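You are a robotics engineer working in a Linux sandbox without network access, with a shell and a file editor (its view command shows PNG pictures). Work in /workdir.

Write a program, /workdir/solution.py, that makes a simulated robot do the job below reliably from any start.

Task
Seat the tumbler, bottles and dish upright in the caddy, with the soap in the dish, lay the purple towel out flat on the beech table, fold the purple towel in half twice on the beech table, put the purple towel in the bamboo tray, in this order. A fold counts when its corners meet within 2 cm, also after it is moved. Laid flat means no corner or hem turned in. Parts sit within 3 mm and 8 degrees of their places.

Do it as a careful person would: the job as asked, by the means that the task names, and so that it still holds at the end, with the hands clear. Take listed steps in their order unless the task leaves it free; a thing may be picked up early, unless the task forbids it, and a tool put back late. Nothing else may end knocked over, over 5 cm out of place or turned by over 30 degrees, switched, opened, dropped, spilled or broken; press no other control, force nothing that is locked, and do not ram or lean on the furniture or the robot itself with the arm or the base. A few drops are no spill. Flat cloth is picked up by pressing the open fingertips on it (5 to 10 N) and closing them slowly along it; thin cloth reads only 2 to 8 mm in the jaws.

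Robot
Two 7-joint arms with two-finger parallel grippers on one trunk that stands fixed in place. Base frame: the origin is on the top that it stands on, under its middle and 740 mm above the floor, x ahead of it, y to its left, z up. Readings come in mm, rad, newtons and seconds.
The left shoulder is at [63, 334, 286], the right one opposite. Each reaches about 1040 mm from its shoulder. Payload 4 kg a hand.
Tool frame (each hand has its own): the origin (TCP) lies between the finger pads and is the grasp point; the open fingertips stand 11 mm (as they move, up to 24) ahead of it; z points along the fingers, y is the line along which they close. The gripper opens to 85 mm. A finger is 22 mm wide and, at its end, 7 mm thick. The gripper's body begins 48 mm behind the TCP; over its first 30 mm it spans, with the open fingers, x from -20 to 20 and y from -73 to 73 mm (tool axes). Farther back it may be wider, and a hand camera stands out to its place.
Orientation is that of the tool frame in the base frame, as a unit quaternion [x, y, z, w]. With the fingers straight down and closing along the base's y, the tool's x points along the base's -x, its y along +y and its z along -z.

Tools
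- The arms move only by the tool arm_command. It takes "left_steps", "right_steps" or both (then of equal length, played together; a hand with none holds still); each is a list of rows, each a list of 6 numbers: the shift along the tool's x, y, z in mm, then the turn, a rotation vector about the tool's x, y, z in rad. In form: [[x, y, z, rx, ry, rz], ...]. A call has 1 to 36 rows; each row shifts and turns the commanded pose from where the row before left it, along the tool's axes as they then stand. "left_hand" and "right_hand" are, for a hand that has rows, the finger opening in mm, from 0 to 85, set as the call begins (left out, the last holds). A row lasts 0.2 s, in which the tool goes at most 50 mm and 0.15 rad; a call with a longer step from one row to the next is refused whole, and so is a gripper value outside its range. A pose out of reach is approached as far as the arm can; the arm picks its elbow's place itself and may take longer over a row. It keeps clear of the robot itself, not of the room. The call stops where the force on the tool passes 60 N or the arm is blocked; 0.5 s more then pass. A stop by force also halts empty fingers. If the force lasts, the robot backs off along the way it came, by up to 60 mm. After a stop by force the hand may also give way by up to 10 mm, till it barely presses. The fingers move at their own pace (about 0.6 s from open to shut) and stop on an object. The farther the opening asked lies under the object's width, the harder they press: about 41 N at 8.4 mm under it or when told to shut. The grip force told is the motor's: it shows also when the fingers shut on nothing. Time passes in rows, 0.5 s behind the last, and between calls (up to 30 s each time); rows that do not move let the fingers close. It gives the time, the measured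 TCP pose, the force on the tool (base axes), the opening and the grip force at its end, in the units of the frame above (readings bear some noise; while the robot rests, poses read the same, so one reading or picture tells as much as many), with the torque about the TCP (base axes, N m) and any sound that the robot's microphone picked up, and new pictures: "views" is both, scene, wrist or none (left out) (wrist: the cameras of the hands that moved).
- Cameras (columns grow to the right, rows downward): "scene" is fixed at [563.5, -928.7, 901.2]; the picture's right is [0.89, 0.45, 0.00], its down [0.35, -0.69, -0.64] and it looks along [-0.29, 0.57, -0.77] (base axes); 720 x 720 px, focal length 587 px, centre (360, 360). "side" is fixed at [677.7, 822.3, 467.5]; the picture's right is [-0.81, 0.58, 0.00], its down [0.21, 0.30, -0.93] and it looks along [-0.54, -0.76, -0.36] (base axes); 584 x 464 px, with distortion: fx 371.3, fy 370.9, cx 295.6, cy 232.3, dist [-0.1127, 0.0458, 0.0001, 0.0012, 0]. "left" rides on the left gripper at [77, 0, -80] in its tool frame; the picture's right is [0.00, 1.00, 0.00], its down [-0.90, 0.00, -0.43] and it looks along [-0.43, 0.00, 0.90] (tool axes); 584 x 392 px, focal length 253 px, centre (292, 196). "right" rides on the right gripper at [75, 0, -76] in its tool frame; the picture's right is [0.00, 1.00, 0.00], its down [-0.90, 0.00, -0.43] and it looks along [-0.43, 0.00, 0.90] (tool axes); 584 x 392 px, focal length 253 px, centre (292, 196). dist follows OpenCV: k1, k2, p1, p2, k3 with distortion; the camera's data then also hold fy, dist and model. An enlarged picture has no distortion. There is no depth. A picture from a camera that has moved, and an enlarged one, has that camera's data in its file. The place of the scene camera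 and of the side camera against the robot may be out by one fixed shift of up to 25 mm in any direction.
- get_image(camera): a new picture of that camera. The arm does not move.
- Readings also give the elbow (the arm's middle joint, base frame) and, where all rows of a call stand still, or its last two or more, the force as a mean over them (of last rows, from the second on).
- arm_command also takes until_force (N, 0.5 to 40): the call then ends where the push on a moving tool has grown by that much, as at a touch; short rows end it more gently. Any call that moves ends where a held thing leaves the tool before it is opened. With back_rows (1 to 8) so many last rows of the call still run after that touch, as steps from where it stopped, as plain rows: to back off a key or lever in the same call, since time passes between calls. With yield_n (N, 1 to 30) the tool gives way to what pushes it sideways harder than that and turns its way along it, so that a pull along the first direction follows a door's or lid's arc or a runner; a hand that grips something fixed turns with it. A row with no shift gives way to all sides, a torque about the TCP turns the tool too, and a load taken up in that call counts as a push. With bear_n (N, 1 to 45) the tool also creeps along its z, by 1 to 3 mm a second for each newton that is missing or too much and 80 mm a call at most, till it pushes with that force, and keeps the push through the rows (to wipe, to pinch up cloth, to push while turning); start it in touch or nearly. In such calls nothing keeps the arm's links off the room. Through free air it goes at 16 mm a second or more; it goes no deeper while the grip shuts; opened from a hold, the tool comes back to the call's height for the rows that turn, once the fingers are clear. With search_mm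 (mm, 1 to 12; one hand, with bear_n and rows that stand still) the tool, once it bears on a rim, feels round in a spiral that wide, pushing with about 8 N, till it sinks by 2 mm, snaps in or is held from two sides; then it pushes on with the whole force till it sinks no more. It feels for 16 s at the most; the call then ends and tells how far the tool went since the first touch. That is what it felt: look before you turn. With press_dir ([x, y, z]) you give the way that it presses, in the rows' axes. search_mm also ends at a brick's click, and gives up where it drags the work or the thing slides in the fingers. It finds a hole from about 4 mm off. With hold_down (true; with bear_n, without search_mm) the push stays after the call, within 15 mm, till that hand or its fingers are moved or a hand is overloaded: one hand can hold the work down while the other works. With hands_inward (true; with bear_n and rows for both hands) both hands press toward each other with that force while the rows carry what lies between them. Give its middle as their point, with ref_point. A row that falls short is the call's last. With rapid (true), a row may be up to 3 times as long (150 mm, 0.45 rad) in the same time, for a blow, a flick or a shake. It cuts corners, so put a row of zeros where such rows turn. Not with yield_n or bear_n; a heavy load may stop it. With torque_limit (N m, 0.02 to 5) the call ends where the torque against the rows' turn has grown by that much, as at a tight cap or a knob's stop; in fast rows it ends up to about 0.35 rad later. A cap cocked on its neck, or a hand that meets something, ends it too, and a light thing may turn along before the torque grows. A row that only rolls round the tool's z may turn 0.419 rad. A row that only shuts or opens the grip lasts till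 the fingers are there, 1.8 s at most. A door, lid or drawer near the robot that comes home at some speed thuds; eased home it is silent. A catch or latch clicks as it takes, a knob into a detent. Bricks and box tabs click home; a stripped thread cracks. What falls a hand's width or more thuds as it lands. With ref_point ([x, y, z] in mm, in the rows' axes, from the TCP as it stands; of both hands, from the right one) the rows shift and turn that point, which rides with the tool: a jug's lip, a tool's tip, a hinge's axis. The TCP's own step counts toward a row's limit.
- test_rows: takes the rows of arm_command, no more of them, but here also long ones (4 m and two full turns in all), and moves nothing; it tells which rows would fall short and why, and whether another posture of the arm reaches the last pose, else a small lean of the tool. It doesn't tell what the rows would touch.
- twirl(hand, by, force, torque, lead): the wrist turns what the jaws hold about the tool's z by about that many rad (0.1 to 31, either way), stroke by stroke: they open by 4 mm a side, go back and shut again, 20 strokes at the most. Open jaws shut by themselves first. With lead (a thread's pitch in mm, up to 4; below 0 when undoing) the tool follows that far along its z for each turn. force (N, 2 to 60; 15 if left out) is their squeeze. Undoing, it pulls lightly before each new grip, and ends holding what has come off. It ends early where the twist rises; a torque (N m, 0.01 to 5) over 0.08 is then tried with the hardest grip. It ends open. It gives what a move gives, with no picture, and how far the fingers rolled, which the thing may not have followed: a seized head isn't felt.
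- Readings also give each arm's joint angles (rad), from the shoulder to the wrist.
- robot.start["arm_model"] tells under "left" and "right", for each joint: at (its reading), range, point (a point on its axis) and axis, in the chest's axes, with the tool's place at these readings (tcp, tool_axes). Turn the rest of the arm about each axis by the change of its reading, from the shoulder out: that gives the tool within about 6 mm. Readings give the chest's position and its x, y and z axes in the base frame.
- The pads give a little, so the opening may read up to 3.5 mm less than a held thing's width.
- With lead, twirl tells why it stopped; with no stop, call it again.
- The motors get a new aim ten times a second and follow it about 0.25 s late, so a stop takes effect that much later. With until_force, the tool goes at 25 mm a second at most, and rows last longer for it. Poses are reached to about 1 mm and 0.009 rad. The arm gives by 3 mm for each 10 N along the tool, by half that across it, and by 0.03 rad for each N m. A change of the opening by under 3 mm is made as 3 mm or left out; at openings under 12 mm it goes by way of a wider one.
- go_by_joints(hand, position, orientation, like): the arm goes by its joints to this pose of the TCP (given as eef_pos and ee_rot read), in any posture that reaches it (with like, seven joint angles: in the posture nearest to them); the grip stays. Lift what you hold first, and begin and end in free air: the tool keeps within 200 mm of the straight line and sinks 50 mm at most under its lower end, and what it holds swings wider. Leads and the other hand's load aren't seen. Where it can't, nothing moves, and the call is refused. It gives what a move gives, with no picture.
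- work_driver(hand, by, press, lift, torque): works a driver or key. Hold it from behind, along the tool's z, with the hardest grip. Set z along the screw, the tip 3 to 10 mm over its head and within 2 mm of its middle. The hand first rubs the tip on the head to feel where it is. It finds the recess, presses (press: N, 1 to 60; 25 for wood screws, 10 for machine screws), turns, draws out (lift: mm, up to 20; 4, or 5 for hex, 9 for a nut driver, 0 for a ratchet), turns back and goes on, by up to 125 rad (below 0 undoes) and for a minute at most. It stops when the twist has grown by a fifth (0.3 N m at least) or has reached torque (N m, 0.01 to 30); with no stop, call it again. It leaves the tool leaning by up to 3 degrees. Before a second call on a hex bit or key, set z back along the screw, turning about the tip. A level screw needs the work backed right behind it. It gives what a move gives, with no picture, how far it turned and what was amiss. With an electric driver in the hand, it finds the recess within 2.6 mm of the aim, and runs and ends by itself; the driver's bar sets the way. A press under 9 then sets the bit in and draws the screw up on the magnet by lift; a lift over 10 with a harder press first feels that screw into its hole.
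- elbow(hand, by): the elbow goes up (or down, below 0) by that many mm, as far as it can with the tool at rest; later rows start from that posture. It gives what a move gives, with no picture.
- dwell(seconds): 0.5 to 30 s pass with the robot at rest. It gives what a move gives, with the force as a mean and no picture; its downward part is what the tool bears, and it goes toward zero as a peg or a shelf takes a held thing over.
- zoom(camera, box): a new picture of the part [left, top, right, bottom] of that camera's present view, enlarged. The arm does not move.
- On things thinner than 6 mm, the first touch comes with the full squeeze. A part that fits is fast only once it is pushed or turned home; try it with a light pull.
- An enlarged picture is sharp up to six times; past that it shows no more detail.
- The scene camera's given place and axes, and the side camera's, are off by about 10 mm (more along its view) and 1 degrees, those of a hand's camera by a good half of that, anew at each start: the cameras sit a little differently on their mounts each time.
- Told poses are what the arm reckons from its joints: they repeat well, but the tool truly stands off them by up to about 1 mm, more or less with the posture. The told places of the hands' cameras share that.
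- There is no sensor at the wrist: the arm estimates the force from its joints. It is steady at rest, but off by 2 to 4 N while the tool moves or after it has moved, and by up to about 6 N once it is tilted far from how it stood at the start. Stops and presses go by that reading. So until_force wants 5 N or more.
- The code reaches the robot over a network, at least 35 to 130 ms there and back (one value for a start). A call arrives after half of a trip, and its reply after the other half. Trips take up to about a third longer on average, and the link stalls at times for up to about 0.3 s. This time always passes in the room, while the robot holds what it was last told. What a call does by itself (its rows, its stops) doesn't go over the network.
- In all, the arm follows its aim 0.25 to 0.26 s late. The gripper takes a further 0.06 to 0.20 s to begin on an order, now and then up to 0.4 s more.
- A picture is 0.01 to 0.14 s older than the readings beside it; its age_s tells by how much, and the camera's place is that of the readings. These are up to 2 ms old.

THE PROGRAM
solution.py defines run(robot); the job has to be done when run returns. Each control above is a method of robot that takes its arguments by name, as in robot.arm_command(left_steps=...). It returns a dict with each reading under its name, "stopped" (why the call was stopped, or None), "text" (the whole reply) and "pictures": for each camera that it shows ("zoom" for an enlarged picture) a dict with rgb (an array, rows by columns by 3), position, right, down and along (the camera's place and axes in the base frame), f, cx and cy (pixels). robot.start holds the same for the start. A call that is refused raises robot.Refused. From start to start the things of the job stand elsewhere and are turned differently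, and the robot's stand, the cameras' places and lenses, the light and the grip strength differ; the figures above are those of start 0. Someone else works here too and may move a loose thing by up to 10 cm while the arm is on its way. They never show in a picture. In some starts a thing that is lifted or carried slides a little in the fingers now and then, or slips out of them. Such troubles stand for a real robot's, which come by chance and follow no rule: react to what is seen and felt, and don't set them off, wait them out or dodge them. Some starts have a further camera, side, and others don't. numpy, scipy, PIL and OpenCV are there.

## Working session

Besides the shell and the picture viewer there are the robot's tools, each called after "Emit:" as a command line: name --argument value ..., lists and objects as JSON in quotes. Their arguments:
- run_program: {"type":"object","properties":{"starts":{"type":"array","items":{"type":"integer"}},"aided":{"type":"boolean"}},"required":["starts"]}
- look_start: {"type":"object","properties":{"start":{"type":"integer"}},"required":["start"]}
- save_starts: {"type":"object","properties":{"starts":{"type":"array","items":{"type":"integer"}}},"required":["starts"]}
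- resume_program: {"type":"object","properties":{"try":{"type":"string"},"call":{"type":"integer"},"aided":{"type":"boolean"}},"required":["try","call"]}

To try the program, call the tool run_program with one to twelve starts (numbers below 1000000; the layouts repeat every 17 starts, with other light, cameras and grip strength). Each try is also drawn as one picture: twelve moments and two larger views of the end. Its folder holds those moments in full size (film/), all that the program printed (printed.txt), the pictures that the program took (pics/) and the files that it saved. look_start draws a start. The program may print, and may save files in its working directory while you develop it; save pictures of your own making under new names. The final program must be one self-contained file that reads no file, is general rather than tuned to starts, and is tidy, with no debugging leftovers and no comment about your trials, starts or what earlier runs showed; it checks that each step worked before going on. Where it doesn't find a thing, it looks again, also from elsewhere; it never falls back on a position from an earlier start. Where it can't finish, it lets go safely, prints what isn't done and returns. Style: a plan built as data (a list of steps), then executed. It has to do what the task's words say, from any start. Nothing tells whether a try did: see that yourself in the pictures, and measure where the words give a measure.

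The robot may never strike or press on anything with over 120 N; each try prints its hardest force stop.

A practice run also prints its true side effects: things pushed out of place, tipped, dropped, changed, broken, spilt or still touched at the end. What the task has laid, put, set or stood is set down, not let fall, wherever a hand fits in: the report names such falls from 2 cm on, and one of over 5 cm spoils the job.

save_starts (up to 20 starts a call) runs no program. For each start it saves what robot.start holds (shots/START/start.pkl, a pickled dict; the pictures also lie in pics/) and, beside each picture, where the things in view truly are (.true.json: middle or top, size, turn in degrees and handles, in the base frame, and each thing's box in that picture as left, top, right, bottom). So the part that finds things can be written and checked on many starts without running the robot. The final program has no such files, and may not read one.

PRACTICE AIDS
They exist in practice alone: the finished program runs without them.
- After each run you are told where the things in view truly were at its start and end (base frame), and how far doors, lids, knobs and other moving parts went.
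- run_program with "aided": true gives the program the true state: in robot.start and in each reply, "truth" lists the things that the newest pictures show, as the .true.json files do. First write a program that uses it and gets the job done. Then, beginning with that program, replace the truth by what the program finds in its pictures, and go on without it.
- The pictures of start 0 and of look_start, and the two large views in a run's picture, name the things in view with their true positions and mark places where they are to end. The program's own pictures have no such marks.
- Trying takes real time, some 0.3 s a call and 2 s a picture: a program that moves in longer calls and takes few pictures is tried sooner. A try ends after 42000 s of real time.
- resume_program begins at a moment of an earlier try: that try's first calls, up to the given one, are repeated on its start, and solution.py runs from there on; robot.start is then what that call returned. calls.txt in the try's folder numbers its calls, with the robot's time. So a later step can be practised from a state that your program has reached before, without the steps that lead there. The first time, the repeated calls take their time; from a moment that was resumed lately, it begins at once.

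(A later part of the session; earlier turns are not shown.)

```bash
cd /workdir && cat dev/p2a_see.py
```

```text
# ---------------------------------------------------------------- seeing the caddy and its parts

def loop(size, corner, height, at=(0., 0.)):
    """Points round a level rectangle with rounded corners."""
    ways = direction(np.arange(3.75, 360, 7.5)).T
    return lifted(np.sign(ways) * (np.divide(size, 2) - corner) + corner * ways + at, height)


def ring(diameter, height, at=(0., 0.)):
    return loop((diameter, diameter), diameter / 2, height, at)


# A convex piece of a thing. Its tint weighs the logarithms of red, green and blue against the table's and is at
# least `least` on the piece. A piece with a `ridge` is a bright rim that wide, and not a filled shape.
Piece = namedtuple('Piece', 'points tint least ridge', defaults=[0.])
# A kind of thing, with the origin in the middle of its foot.
Kind = namedtuple('Kind', 'name size corner pieces')

WHITENESS, BRIGHTNESS = (-0.25, 0, 1), (0.5, 0.5, 0)
SMALL_RINGS, BIG_RING, DISH_SEAT = [(-25.6, 16.), (10.4, -16.), (46.4, 16.)], (105.2, 0.), (-94.2, 0.)
PLATE, DISH_FLOOR = 12., 4.

CADDY = Kind('caddy', (290, 74, 32), 2, [
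    Piece(ring(59.8, 30, BIG_RING), BRIGHTNESS, -0.7, 3.),
    *[Piece(ring(35.5, 32, at), BRIGHTNESS, -0.7, 3.) for at in SMALL_RINGS],
    Piece(loop((81.8, 59.9), 0.5, 22, DISH_SEAT), BRIGHTNESS, -0.7, 3.5)])
TRAY = Kind('tray', (300, 200, 35), 2, [Piece(loop((294, 194), 3, 35), BRIGHTNESS, -0.7, 5.)])
TUMBLER = Kind('tumbler', (54, 54, 88), 27, [
    Piece(np.vstack([ring(51, 0), ring(54, 2), ring(54, 87)]), (-1, 0.6, 0.4), 0.2),
    Piece(np.vstack([ring(54, 87), ring(52, 88)]), (-1, 0.6, 0.6), 0.45)])
BOTTLE = Kind('bottle', (30, 30, 82), 15, [
    Piece(np.vstack([ring(26, 0), ring(30, 2), ring(30, 61), ring(23, 66)]), (1.2, -0.5, -0.6), 0.25),
    Piece(np.vstack([ring(20, 66), ring(20, 82)]), WHITENESS, 0.05)])
DISH = Kind('dish', (76, 54, 18), 8, [
    Piece(np.vstack([loop((76, 54), 8, 17), loop((74, 52), 7, 18)]), WHITENESS, 0.15)])
SOAP = Kind('soap', (58, 38, 28), 4, [
    Piece(np.vstack([loop((58 - 2 * inset, 38 - 2 * inset), 4.1 - inset, z)
                     for inset, z in ((4, 0), (1.2, 1.2), (0, 4), (0, 24), (1.2, 26.8), (4, 28))]), (1, -1.7, 0.8), 0.14)])


class Thing(namedtuple('Thing', 'kind position axes')):
    """A thing of some kind where it is."""

    def place(self, points):
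        return self.position + np.asarray(points, float) @ self.axes.T

    @property
    def points(self):
        return self.place(np.vstack([piece.points for piece in self.kind.pieces]))

    @property
    def middle(self):
        return self.place((0, 0, self.kind.size[2] / 2))

    @property
    def tilt(self):
        return np.degrees(np.arccos(np.clip(self.axes[2, 2], -1, 1)))

    def moved(self, shift, rotation, pivot):
        return Thing(self.kind, pivot + shift + rotation @ (self.position - pivot), rotation @ self.axes)

    def distance(self, points):
        """How far points lie from the upright prism that holds the thing."""
        local = np.abs((points - self.middle) @ self.axes) - np.divide(self.kind.size, 2)
        aside = length(np.maximum(local[..., :2] + self.kind.corner, 0)) - self.kind.corner
        return np.hypot(np.maximum(aside, 0), np.maximum(local[..., 2], 0))


def contour(view, thing, piece, count=64):
    """Points of a piece, in the thing's frame, that lie on its outline in a view, and the outward normals there."""
    pixels = view.pixel(thing.place(piece.points))
    order = cv2.convexHull(pixels.astype(np.float32), returnPoints=False)[:, 0]
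    order = np.r_[order, order[0]]
    sides = np.diff(pixels[order], axis=0)
    arc = np.r_[0, np.cumsum(length(sides))]
    spots = (np.arange(count) + 0.5) / count * arc[-1]
    points = np.column_stack([np.interp(spots, arc, column) for column in piece.points[order].T])
    return points, -across(unit(sides[np.searchsorted(arc, spots) - 1]))


def find_edges(view, thing, piece, reach):
    """Looks for a piece's outline within `reach` mm. Returns the points in view, their normals (over the error to be
    expected), the pixels where they show, and whether they do."""
    points, normals = contour(view, thing, piece)
    pixels = view.pixel(thing.place(points))
    shown = view.clear(pixels)
    points, normals, pixels = points[shown], normals[shown], pixels[shown]
    scale = view.focal / length(thing.place(piece.points.mean(axis=0)) - view.origin)
    offsets = np.linspace(-1, 1, 25) * reach * scale
    width = max(1.3, offsets[1] - offsets[0], piece.ridge * scale)
    image = view.tinted(piece.tint)

    def profile(shift):
        return sample(image, pixels[:, None] + (offsets + shift)[:, None] * normals[:, None])

    if piece.ridge:
        inside = np.mean([profile(shift * width) for shift in (-0.35, -0.12, 0.12, 0.35)], axis=0)
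        outside = [profile(shift * width) for shift in (-1, 1)]
        contrast = np.where(inside > np.max(outside, axis=0) - 0.08, inside - np.mean(outside, axis=0), 0)
    else:
        inside = profile(-width)
        contrast = inside - profile(width)
    contrast = np.where(inside > piece.least, contrast, 0)
    best = np.argmax(contrast * np.exp(-np.linspace(-0.7, 0.7, 25) ** 2), axis=1)
    peak = contrast[np.arange(len(best)), best]
    near = np.abs(offsets - offsets[best, None]) < 1.5 * width
    weights = np.maximum(contrast - 0.6 * peak[:, None], 0) * near + 1e-9 * near
    found = pixels + (weights @ offsets / weights.sum(axis=1))[:, None] * normals
    return points, normals / (0.3 + 0.3 * scale), found, (peak > 0.1) & (best > 0) & (best < 24)


def fit(thing, views, doubt=(10, 10, 10, 10, 10, 15), frame=None, reaches=(8, 5, 3, 2)):
    """Moves a thing till its edges lie on those in the views. Returns it and the share of its edges that then do.

    `doubt` tells how far it may well be shifted and turned, in a frame (origin, axes) that is else its own.
    Six further doubts let the views' camera shift and turn on its mount as well.
    """
    (pivot, axes), fix = frame or (thing.middle, thing.axes), views[0].fix

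    def changed(change):
        amounts = change * doubt
        for view in views if len(doubt) > 6 else ():
            view.refit(fix + amounts[6:])
        return thing.moved(axes @ amounts[:3], turn(axes @ amounts[3:6]), pivot)

    def misses(change):
        trial = changed(change)
        return np.concatenate([np.sum((view.pixel(trial.place(points)) - found) * normals, axis=1)
                               for view, (points, normals, found, _) in edges])

    change, steps = np.zeros(len(doubt)), np.eye(len(doubt))
    for reach in reaches:
        edges = [(view, find_edges(view, changed(change), piece, reach)) for view in views for piece in thing.kind.pieces]
        valid = np.concatenate([edge[3] for _, edge in edges])
        if valid.sum() < 20:
            return changed(0 * change), 0.
        for spread in (reach, reach / 2, reach / 2):
            errors = misses(change)
            slopes = np.column_stack([(misses(change + 0.01 * step) - errors) / 0.01 for step in steps])
            weighted = slopes.T * (0.15 * valid / (1 + (errors / spread) ** 2) ** 2)
            change -= np.linalg.solve(weighted @ slopes + steps, weighted @ errors + change)
    return changed(change), np.mean(valid & (np.abs(misses(change)) < 2))


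def colours(view):
    """Which pixels have the colour of each kind of part."""
    red, green, blue = (view.tinted(tint) for tint in np.eye(3))
    teal = green - red > 0.5
    pink = (red + blue - 2 * green > 0.17) & (red > -0.5) & (np.abs(blue - red - 0.25) < 0.22)
    white = (blue > 0.08) & (blue - red > 0.2) & ~teal
    orange = 2.3 * red - green - blue > 0.6
    masks = {TUMBLER.name: teal, SOAP.name: pink, DISH.name: white | pink, BOTTLE.name: white | orange}
    return {name: ndimage.binary_fill_holes(ndimage.binary_closing(mask, iterations=2)) for name, mask in masks.items()}


TABLE_GRID = np.stack(np.meshgrid(np.arange(-100., 600, 2), np.arange(-850., 500, 2)), axis=-1)


def patches(views, masks, height, least):
    """The middles and long ways of the patches at a height that fall within the mask in each view that shows them."""
    pixels = [view.pixel(lifted(TABLE_GRID, height)) for view in views]
    shown = np.array([view.clear(p) for view, p in zip(views, pixels)])
    within = np.array([cv2.remap(mask.astype(np.uint8), p.astype(np.float32), None, cv2.INTER_NEAREST) > 0
                       for mask, p in zip(masks, pixels)])
    labels, _ = ndimage.label((shown.sum(axis=0) > 1) & np.all(within | ~shown, axis=0))
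    for label in np.flatnonzero(4 * np.bincount(labels.ravel())[1:] > least) + 1:
        points = TABLE_GRID[labels == label]
        middle, sizes, angle = cv2.minAreaRect(points.astype(np.float32))
        if max(sizes) < 130:
            yield np.array(middle), angle + 90 * (sizes[1] > sizes[0])


# How the parts may rest: the kind, its turn about y, the height of the face that shows from above, its least area.
RESTS = [(TUMBLER, 0, 94, 900), (TUMBLER, 90, 35, 2000), (TUMBLER, -90, 35, 2000),
         (BOTTLE, 0, 89, 80), (BOTTLE, 90, 20, 1000), (BOTTLE, -90, 20, 1000), (DISH, 0, 24, 2200), (SOAP, 0, 33, 1000)]


def find_parts(views):
    """The parts that the views show, each as it fits them best."""
    masks, found = [colours(view) for view in views], []
    for kind, pitch, height, least in RESTS:
        for middle, yaw in patches(views, [mask[kind.name] for mask in masks], height, least):
            axes = turn((0, 0, yaw)) @ turn((0, pitch, 0))
            centre = np.r_[middle, kind.size[1] / 2 + 2 if pitch else height - kind.size[2] / 2]
            found.append(fit(Thing(kind, centre - kind.size[2] / 2 * axes[:, 2], axes), views, reaches=(12, 8, 5, 3)))
    parts = []
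    for part, share in sorted(found, key=lambda pair: -pair[1]):
        if DEBUG: DEBUG(part, share)
        if share > 0.45 and not any(p.kind is part.kind and length(p.middle - part.middle) < 0.9 * part.kind.size[1] for p in parts):
            parts.append(part)
    return parts


def find_rims(kind, views):
    """The caddy or tray as it fits the views best, and how well: its bright rims are sought in a plan of the views."""
    plans = []
    for view in views:
        pixels = view.pixel(lifted(TABLE_GRID, kind.size[2] + 3))
        plan = cv2.remap(view.tinted(BRIGHTNESS), pixels.astype(np.float32), None, cv2.INTER_LINEAR)
        ridges = cv2.GaussianBlur(plan, (0, 0), 0.7) - cv2.GaussianBlur(plan, (0, 0), 2.2)
        plans.append(np.clip(ridges, -0.06, 0.06) * view.clear(pixels, 10))
    plan, guesses = np.mean(plans, axis=0).astype(np.float32), []
    for yaw in range(0, 360, 2):
        rims = np.zeros((181, 181), np.float32)
        for piece in kind.pieces[:4]:
            cv2.polylines(rims, [np.int32(8 * (piece.points @ turn((0, 0, yaw)).T + 180)[:, :2])], True, 1, shift=4)
        _, score, _, (column, row) = cv2.minMaxLoc(cv2.filter2D(plan, -1, rims / rims.sum()))
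        guesses.append((score, yaw, *TABLE_GRID[row, column]))
    return max((fit(Thing(kind, np.array([x, y, 3.]), turn((0, 0, yaw))), views, (8, 8, 4, 4, 2, 4))
                for _, yaw, x, y in sorted(guesses)[-3:]), key=lambda pair: pair[1])
DEBUG = None
```

```bash
cd /workdir && cat dev/p2_caddy.py
```

```text
# ---------------------------------------------------------------- filling the caddy

COUNTS = ((TUMBLER, 1), (BOTTLE, 3), (DISH, 1), (SOAP, 1))
GRIP_HEIGHT = {TUMBLER.name: 52., BOTTLE.name: 42., DISH.name: 8.5, SOAP.name: 14.}     # of the fingertips over the foot
SEAT_DEPTH = {TUMBLER.name: 18., BOTTLE.name: 20., DISH.name: 10., SOAP.name: 14.}
FINGER_ROOM, SQUEEZE, LOOK_HEIGHT = 16., 6., 215.
SURVEY_SPOTS = [[(250, -395), (450, -395), (450, -585), (250, -585)],
                [(120, -600), (330, -680), (520, -500), (330, -450), (250, -200), (450, -200)]]

# A way to move a part: the tool's poses where it takes it and where it sets it down, and how high it carries it.
Transfer = namedtuple('Transfer', 'cost part seat pick place height')


def fingers(opening):
    """Each finger as balls, in the tool's frame."""
    tip, half = finger_reach(opening), opening / 2
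    return [np.vstack([*[balls((x, side * (half + 5), tip - 5), (x, side * (half + 8), -15), 5.5) for x in (-5.5, 5.5)],
                       balls((0, side * (half + 15), -20), (0, side * (32 + half / 2), -55), 14)]) for side in (-1, 1)]


def is_round(kind):
    return kind.size[0] == kind.size[1]


def grip_on(part, spin, pitch):
    """The tool's pose for holding a part across its width, spun about the part's axis and pitched away from it."""
    axes, width = turn((0, 0, spin)) @ turn((0, pitch, 0)) @ TOOL_DOWN, part.kind.size[1]
    if part.tilt > 50:
        tip = 0.62 * part.kind.size[2] * UP + (12 - 11 * abs(axes[2, 2])) * axes[:, 2]
    else:
        tip = (GRIP_HEIGHT[part.kind.name] + 11 * abs(axes[2, 0])) * UP + 8 * is_round(part.kind) * axes[:, 2] * (1, 1, 0)
    return tip - finger_reach(width) * axes[:, 2], axes


def tool_at(thing, grip):
    return pose_of(thing.place(grip[0]), thing.axes @ grip[1])


def held_by(pose, part, first):
    """Where a part is that the tool took in its first pose and has brought to this one."""
    return part.moved(pose.position - first.position, pose.axes @ first.axes.T, first.position)


def offset(pose, shift):
    return pose._replace(position=pose.position + shift)


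def way_out(part):
    return UP if part.tilt > 50 else part.axes[:, 2]


def misfit(part, seat):
    """The turn that sets a part as its seat wants it."""
    upright = Rotation.align_vectors([seat.axes[:, 2]], [part.axes[:, 2]])[0].as_matrix()
    twist = 0 if is_round(part.kind) else wrap(2 * bearing(upright @ part.axes[:, 0] @ seat.axes)) / 2
    return turn(-twist * seat.axes[:, 2]) @ upright


def sits_in(part, seat):
    error = (part.middle - seat.middle) @ seat.axes
    angle = np.degrees(Rotation.from_matrix(misfit(part, seat)).magnitude())
    return part.kind is seat.kind and length(error[:2]) < 2.6 and abs(error[2]) < 4 and angle < 7


class CaddyWork:
    """Finds the caddy and its parts with the right hand's camera, and seats the parts with that hand."""

    def __init__(self, arms):
        self.arms, self.caddy, self.parts, self.way_back = arms, None, [], None

    # ---- looking

    def look_at(self, points, heights=(LOOK_HEIGHT, LOOK_HEIGHT), spins=(0, 0)):
        """Enlarged views of some points from either side."""
        arms, middle, views = self.arms, points.mean(axis=0)[:2], []
        facing = heading(RIGHT, middle)
        aside = 125 * direction(facing + 90) * np.sign((arms.position(RIGHT)[:2] - middle) @ direction(facing + 90))
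        for side, height, spin in zip((1, -1), heights, spins):
            spot = middle + side * aside + max(0, 200 - length(middle - SHOULDER[RIGHT][:2])) * direction(facing)
            self.go(arms.reachable(RIGHT, (*spot, height), facing + 180 + spin))
            views.append(arms.view(RIGHT, points))
        return views

    def go(self, pose, opening=None):
        """Moves the hand to a pose, over all that stands on the table."""
        here = self.arms.pose(RIGHT)
        path = [offset(p, (LOOK_HEIGHT - 15 - p.position[2]) * UP) for p in (here, pose) if p.position[2] < LOOK_HEIGHT - 30]
        if opening is None and not self.way_back:
            opening = WIDE_OPEN
        self.arms.move({RIGHT: path + [pose]}, rest=1, openings={RIGHT: opening} if opening else None)

    def wide_views(self, spots):
        views = []
        for spot in sorted([spots, spots[::-1]], key=lambda s: length(s[0] - self.arms.position(RIGHT)[:2]))[0]:
            self.go(self.arms.reachable(RIGHT, (*spot, 340), 90))
            views.append(self.arms.view(RIGHT))
        return views

    def survey(self):
        """Finds the caddy and every part anew. Returns the views."""
        views, share = [], 0
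        for spots in SURVEY_SPOTS:
            views = self.wide_views(spots)
            if share < 0.6:
                self.parts = self.pick_out(find_parts(views), self.parts if share else [])
                self.caddy, share = max(find_rims(CADDY, views), (self.caddy, share), key=lambda pair: pair[1])
            else:
                self.parts = self.pick_out(find_parts(views), self.parts)
            if share > 0.3 and len(self.parts) == 6:
                break
        if share < 0.3:
            raise Trouble('the caddy was not found')
        return views

    @staticmethod
    def pick_out(found, known):
        parts = known + [p for p in found if not any(q.kind is p.kind and length(p.middle - q.middle) < 28 for q in known)]
        return [part for kind, count in COUNTS for part in [p for p in parts if p.kind is kind][:count]]

    def measure_up(self):
        """Surveys the table, then refines the caddy's place and the camera's mount together from near and far."""
        views = self.survey()
        for middle, spins in ((-60, (0, 0)), (60, (-70, 70))):
            spot = self.caddy.place([(middle + x, y, 25) for x in (-85, 85) for y in (-37, 37)])
            views += self.look_at(spot, (165, 250), spins if self.caddy.axes[1, 0] > 9 else (0, 0))
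        for spin in (-80, 80):
            views.append(self.close_view(spin))
        for view in views:
            view.hide(part.points for part in self.parts)
        self.caddy, share = fit(self.caddy, views, (5, 5, 4, 4, 2, 2, 3, 3, 3, 0.4, 0.4, 0.3), reaches=(5, 3, 2, 2))
        if share < 0.4:
            raise Trouble('the caddy is not where it was seen')
        self.arms.lenses[RIGHT].refit(views[0].fix)

    def close_view(self, spin):
        spot = max((self.caddy.place((x, 0, 0))[:2] for x in (-60, 60)), key=lambda p: length(p - SHOULDER[RIGHT][:2]))
        yaw = heading(RIGHT, spot) + 180 + spin
        self.go(self.arms.reachable(RIGHT, (*(spot + 30 * direction(yaw)), 150), yaw))
        return self.arms.view(RIGHT, self.caddy.points)

    def refit_caddy(self, views, doubt):
        """Returns whether the views show the caddy near its known place."""
        for view in views:
            view.hide(part.points for part in self.parts)
        caddy, share = fit(self.caddy, views, doubt)
        NOTE('caddy', caddy, share)
        if share > 0.4:
            self.caddy = caddy
        return share > 0.4

    def refit_part(self, part, views):
        fitted, share = fit(part, views)
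        NOTE('part', fitted, share)
        if share < 0.4:
            raise Trouble(f'the {part.kind.name} is not where it was')
        self.parts = [fitted if p is part else p for p in self.parts]
        return fitted

    # ---- what goes where

    def seats(self):
        """Each part's place, as that part standing in it."""
        spots = [(TUMBLER, BIG_RING), *[(BOTTLE, at) for at in SMALL_RINGS], (DISH, DISH_SEAT)]
        seats = [Thing(kind, self.caddy.place((*at, PLATE)), self.caddy.axes) for kind, at in spots]
        dish = next((part for part in self.parts if sits_in(part, seats[-1])), seats[-1])
        slack = (dish.middle - seats[-1].middle) @ self.caddy.axes
        return seats + [Thing(SOAP, seats[-1].place((*slack[:2], DISH_FLOOR)), self.caddy.axes)]

    def seated(self, kind):
        return sum(sits_in(part, seat) for part, seat in product(self.parts, self.seats()) if part.kind is kind)

    def order(self):
        """The kinds in the order that lets a hand that has to lean away from its arm's base do so over empty seats."""
        nearness = [length(self.caddy.place((*at, 0))[:2] - SHOULDER[RIGHT][:2]) for at in (BIG_RING, DISH_SEAT)]
        bottles = [BOTTLE] * 3
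        return [TUMBLER, *bottles, DISH, SOAP] if nearness[0] < nearness[1] else [DISH, SOAP, *bottles, TUMBLER]

    # ---- planning

    def room(self, pose, opening, things, load=None):
        """How far the hand, and any load, stay off some things and the table in a pose; below zero if it cannot be had."""
        axes, (elbow, wrist) = pose.axes, elbow_and_wrist(RIGHT, pose.position, pose.axes)
        if (reach_margin(RIGHT, pose.position, axes) < -12 or unit(wrist - elbow) @ axes[:, 2] > 0.95
                or max(abs(last_joint(RIGHT, pose)), abs(wrist_twist(RIGHT, pose.position, pose.yaw))) > 160):
            return -1.
        shape = np.vstack([*fingers(opening), HAND_BODY])
        shape[:, :3] = pose.position + shape[:, :3] @ axes.T
        gaps = [gap(shape, self.arms.obstacles) - 5, np.min((shape[:, 2] - shape[:, 3])[-len(HAND_BODY):]) - 10]
        shape = np.vstack([shape, balls(wrist, elbow, 46)] + ([np.pad(load.points[::4], ((0, 0), (0, 1)))] if load else []))
        return min(gaps + [np.min(thing.distance(shape[:, :3]) - shape[:, 3]) for thing in things])

    def holds_for(self, thing, grips, things):
        """The tool poses, best first, in which the open hand can come down on a thing, each with its cost."""
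        found, opening = [], thing.kind.size[1] + FINGER_ROOM
        for grip in grips:
            pose, room = tool_at(thing, grip), 12.
            for rise in (0, 25, 60):
                if room > 0:
                    room = min(room, self.room(offset(pose, rise * way_out(thing)), opening, things))
            if room > 1.5:
                found.append((60 / room + abs(last_joint(RIGHT, pose)) / 20, pose))
        return sorted(found, key=lambda pair: pair[0])

    def carrying(self, transfer):
        """The tool's poses as it carries a part from where it was to over its seat."""
        part, seat, pick, place, height = transfer[1:]
        lowest = (part.points[:, 2].min() if is_round(part.kind) else part.position[2]), seat.position[2]
        ends = [offset(pose, (height - low) * way_out(thing))
                for pose, low, thing in zip((pick, place), lowest, (part, seat))]
        return between(RIGHT, *ends, 12)

    def plan(self, part, seats):
        """The best way to bring a part into one of the seats, or None."""
        others, transfers = [p for p in self.parts if p is not part], []
        others = [p for p in others if not (p.kind is DISH and part.kind is SOAP and p.distance(part.middle) < 10)]
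        near = others + ([self.caddy] if self.caddy.distance(part.position) > 6 else [])
        spins = range(0, 360, 15 if is_round(part.kind) else 180)
        pitches = [p * s for p in (range(45, 91, 9) if part.tilt > 50 else (0, 12, 22, 30, 38)) for s in (1, -1)]
        for pitch in dict.fromkeys(pitches):
            if transfers and min(transfers, key=lambda t: t.cost).cost < 10 + abs(pitch) / 3:
                break
            grips = [grip_on(part, spin, pitch) for spin in spins]
            picks = self.holds_for(part, grips[::12] if part.tilt > 50 else grips, near)
            for seat in seats if picks else ():
                places = self.holds_for(seat, grips, [p for p in others if p.kind is not DISH or part.kind is not SOAP])
                for (cost, pick), (more, place) in product(picks[:3], places[:3]):
                    transfers.append(Transfer(cost + more + abs(pitch) / 3, part, seat, pick, place, None))
        for transfer, height in product(sorted(transfers, key=lambda t: t.cost), (62, 90, 120, 170)):
            transfer = transfer._replace(height=height)
            if all(self.room(pose, part.kind.size[1], others + [self.caddy], held_by(pose, part, transfer.pick)) > 8
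                   for pose in self.carrying(transfer)[1:-1]):
                return transfer
        return None

    # ---- moving a part

    def seat_one(self, kind):
        """Puts a loose part of this kind into a free seat."""
        seats = [seat for seat in self.seats() if seat.kind is kind]
        loose = [p for p in self.parts if p.kind is kind and not any(sits_in(p, seat) for seat in seats)]
        if not loose:
            raise Trouble(f'no loose {kind.name} was found')
        for part in sorted(loose, key=lambda p: (self.caddy.distance(p.position) > 6, p.tilt < 50, -p.position[1])):
            part = self.refit_part(part, self.look_at(part.middle + 55 * CUBE))
            if any(sits_in(part, seat) for seat in seats):
                return
            free = [seat for seat in seats if not any(p is not part and p.kind is kind and seat.distance(p.middle) < 5
                                                      for p in self.parts)]
            transfer = self.plan(part, free)
            NOTE('plan', transfer)
            if transfer:
                return self.place(transfer, self.pick(transfer))
        raise Trouble(f'the hand finds no way to move the {kind.name}')

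    def pick(self, transfer):
        """Takes hold of the part if it is still there. Returns where it is in the tool's frame."""
        arms, part, pick = self.arms, transfer.part, transfer.pick
        width, out = part.kind.size[1], way_out(part)
        self.go(offset(pick, 55 * out), width + FINGER_ROOM)
        seen, share = fit(part, [self.hand_view(part.middle + 50 * CUBE)], (4, 4, 4, 2, 2, 3))
        NOTE('above', seen, share)
        if share < 0.35 or length(seen.middle - part.middle) > 5:
            raise Trouble(f'the {part.kind.name} has been moved')
        arms.move({RIGHT: [offset(pick, 12 * out), pick]}, step=5, until_force=9)
        if length(arms.position(RIGHT) - pick.position) > 7:
            raise Trouble(f'the fingers met something beside the {part.kind.name}')
        arms.grip({RIGHT: width - SQUEEZE})
        NOTE('grip', arms.opening(RIGHT), arms.state['right_grip_force'])
        self.parts = [p for p in self.parts if p is not part]
        self.way_back = arms.pose(RIGHT)
        self.check_grip(part.kind)
        return part.moved(-arms.position(RIGHT), arms.axes(RIGHT).T, arms.position(RIGHT))

    def check_grip(self, kind):
        if abs(self.arms.opening(RIGHT) - kind.size[1]) > 5 or self.arms.state['right_grip_force'] < 5:
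            raise Trouble(f'the {kind.name} is not in the jaws')

    def hand_view(self, points):
        arms = self.arms
        view = arms.view(RIGHT, points)
        view.hide(arms.position(RIGHT) + (finger[:, None, :3] + finger[:, None, 3:] * CUBE).reshape(-1, 3) @ arms.axes(RIGHT).T
                  for finger in fingers(arms.opening(RIGHT)))
        return view

    def in_hand(self, held, view):
        """The held part where a view shows it; it may have slid or swung between the pads."""
        tool = self.arms.position(RIGHT), self.arms.axes(RIGHT)
        held = held._replace(position=held.position - (0, held.middle[1], 0))
        best = None, 0.3
        for slide, swing in product((0, 8, 16), (0, -14, 14)):
            guess = held.moved(slide * UP, turn((0, swing, 0)), np.zeros(3)).moved(tool[0], tool[1], np.zeros(3))
            best = max(best, fit(guess, [view], (4, 0.5, 4, 1.5, 4, 3), tool), key=lambda pair: pair[1])
            if best[1] > 0.65:
                break
        NOTE('held', *best)
        if best[0] is None:
            raise Trouble(f'the {held.kind.name} is not seen in the jaws')
        return best[0]

    def place(self, transfer, held):
        arms, kind = self.arms, held.kind
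        index = int(np.argmin([length(seat.middle - transfer.seat.middle) + 99 * (seat.kind is not kind) for seat in self.seats()]))
        depth = SEAT_DEPTH[kind.name]
        hover = offset(transfer.place, (depth + 16) * way_out(transfer.seat))
        arms.move({RIGHT: self.carrying(transfer) + [hover]}, step=30, rest=1)
        for attempt in range(4):
            self.check_grip(kind)
            guess = held.moved(arms.position(RIGHT), arms.axes(RIGHT), np.zeros(3))
            view = self.hand_view(np.vstack([guess.middle + 45 * CUBE, self.seats()[index].position + 75 * CUBE * (1, 1, 0.3)]))
            part = self.in_hand(held, view)
            held = part.moved(-arms.position(RIGHT), arms.axes(RIGHT).T, arms.position(RIGHT))
            view.hide([part.points])
            if not self.refit_caddy([view], (4, 4, 1, 1, 0.5, 2)):
                raise Trouble('the caddy is not where it was')
            seat = self.seats()[index]
            rotation, up = misfit(part, seat), seat.axes[:, 2]
            goal = pose_of(seat.position + rotation @ (arms.position(RIGHT) - part.position), rotation @ arms.axes(RIGHT))
            arms.move({RIGHT: [offset(goal, (depth + rise) * up) for rise in (14, 4)]}, step=10, swing=4, rest=1)
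            arms.move({RIGHT: [offset(goal, rise * up) for rise in (depth + 2, 0)]}, step=2, until_force=7)
            short = (arms.position(RIGHT) - goal.position) @ up
            NOTE('short', short, arms.force(RIGHT))
            if short < 0.4 * depth:
                break
            arms.move({RIGHT: offset(goal, (depth + 16) * up)}, step=15, rest=1)
        else:
            raise Trouble(f'the {kind.name} does not go into its seat')
        self.let_go(kind.size[1] + FINGER_ROOM - 4, up)
        self.parts.append(seat)
        views = self.look_at(seat.position + 80 * CUBE * (1, 1, 0.5) + 40 * UP)
        self.refit_part(seat, views)
        self.refit_caddy(views, (4, 4, 2, 3, 1, 2))

    def let_go(self, opening, up=UP):
        arms = self.arms
        arms.grip({RIGHT: opening})
        self.way_back = None
        arms.move({RIGHT: [offset(arms.pose(RIGHT), rise * up) for rise in (20, 60)]}, step=20)

    def recover(self):
        """Puts anything in the jaws back where it was taken, and surveys the table again."""
        arms, back = self.arms, self.way_back
        if back and arms.state['right_grip_force'] > 5:
            if length(arms.position(RIGHT) - back.position) > 10:
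                self.go(offset(back, 35 * UP))
                arms.move({RIGHT: back}, step=3, until_force=7)
        if back:
            self.let_go(min(arms.opening(RIGHT) + FINGER_ROOM + SQUEEZE, WIDE_OPEN))
        arms.move({RIGHT: offset(arms.pose(RIGHT), max(0, 160 - arms.position(RIGHT)[2]) * UP)})
        self.survey()


def NOTE(*a): pass
```

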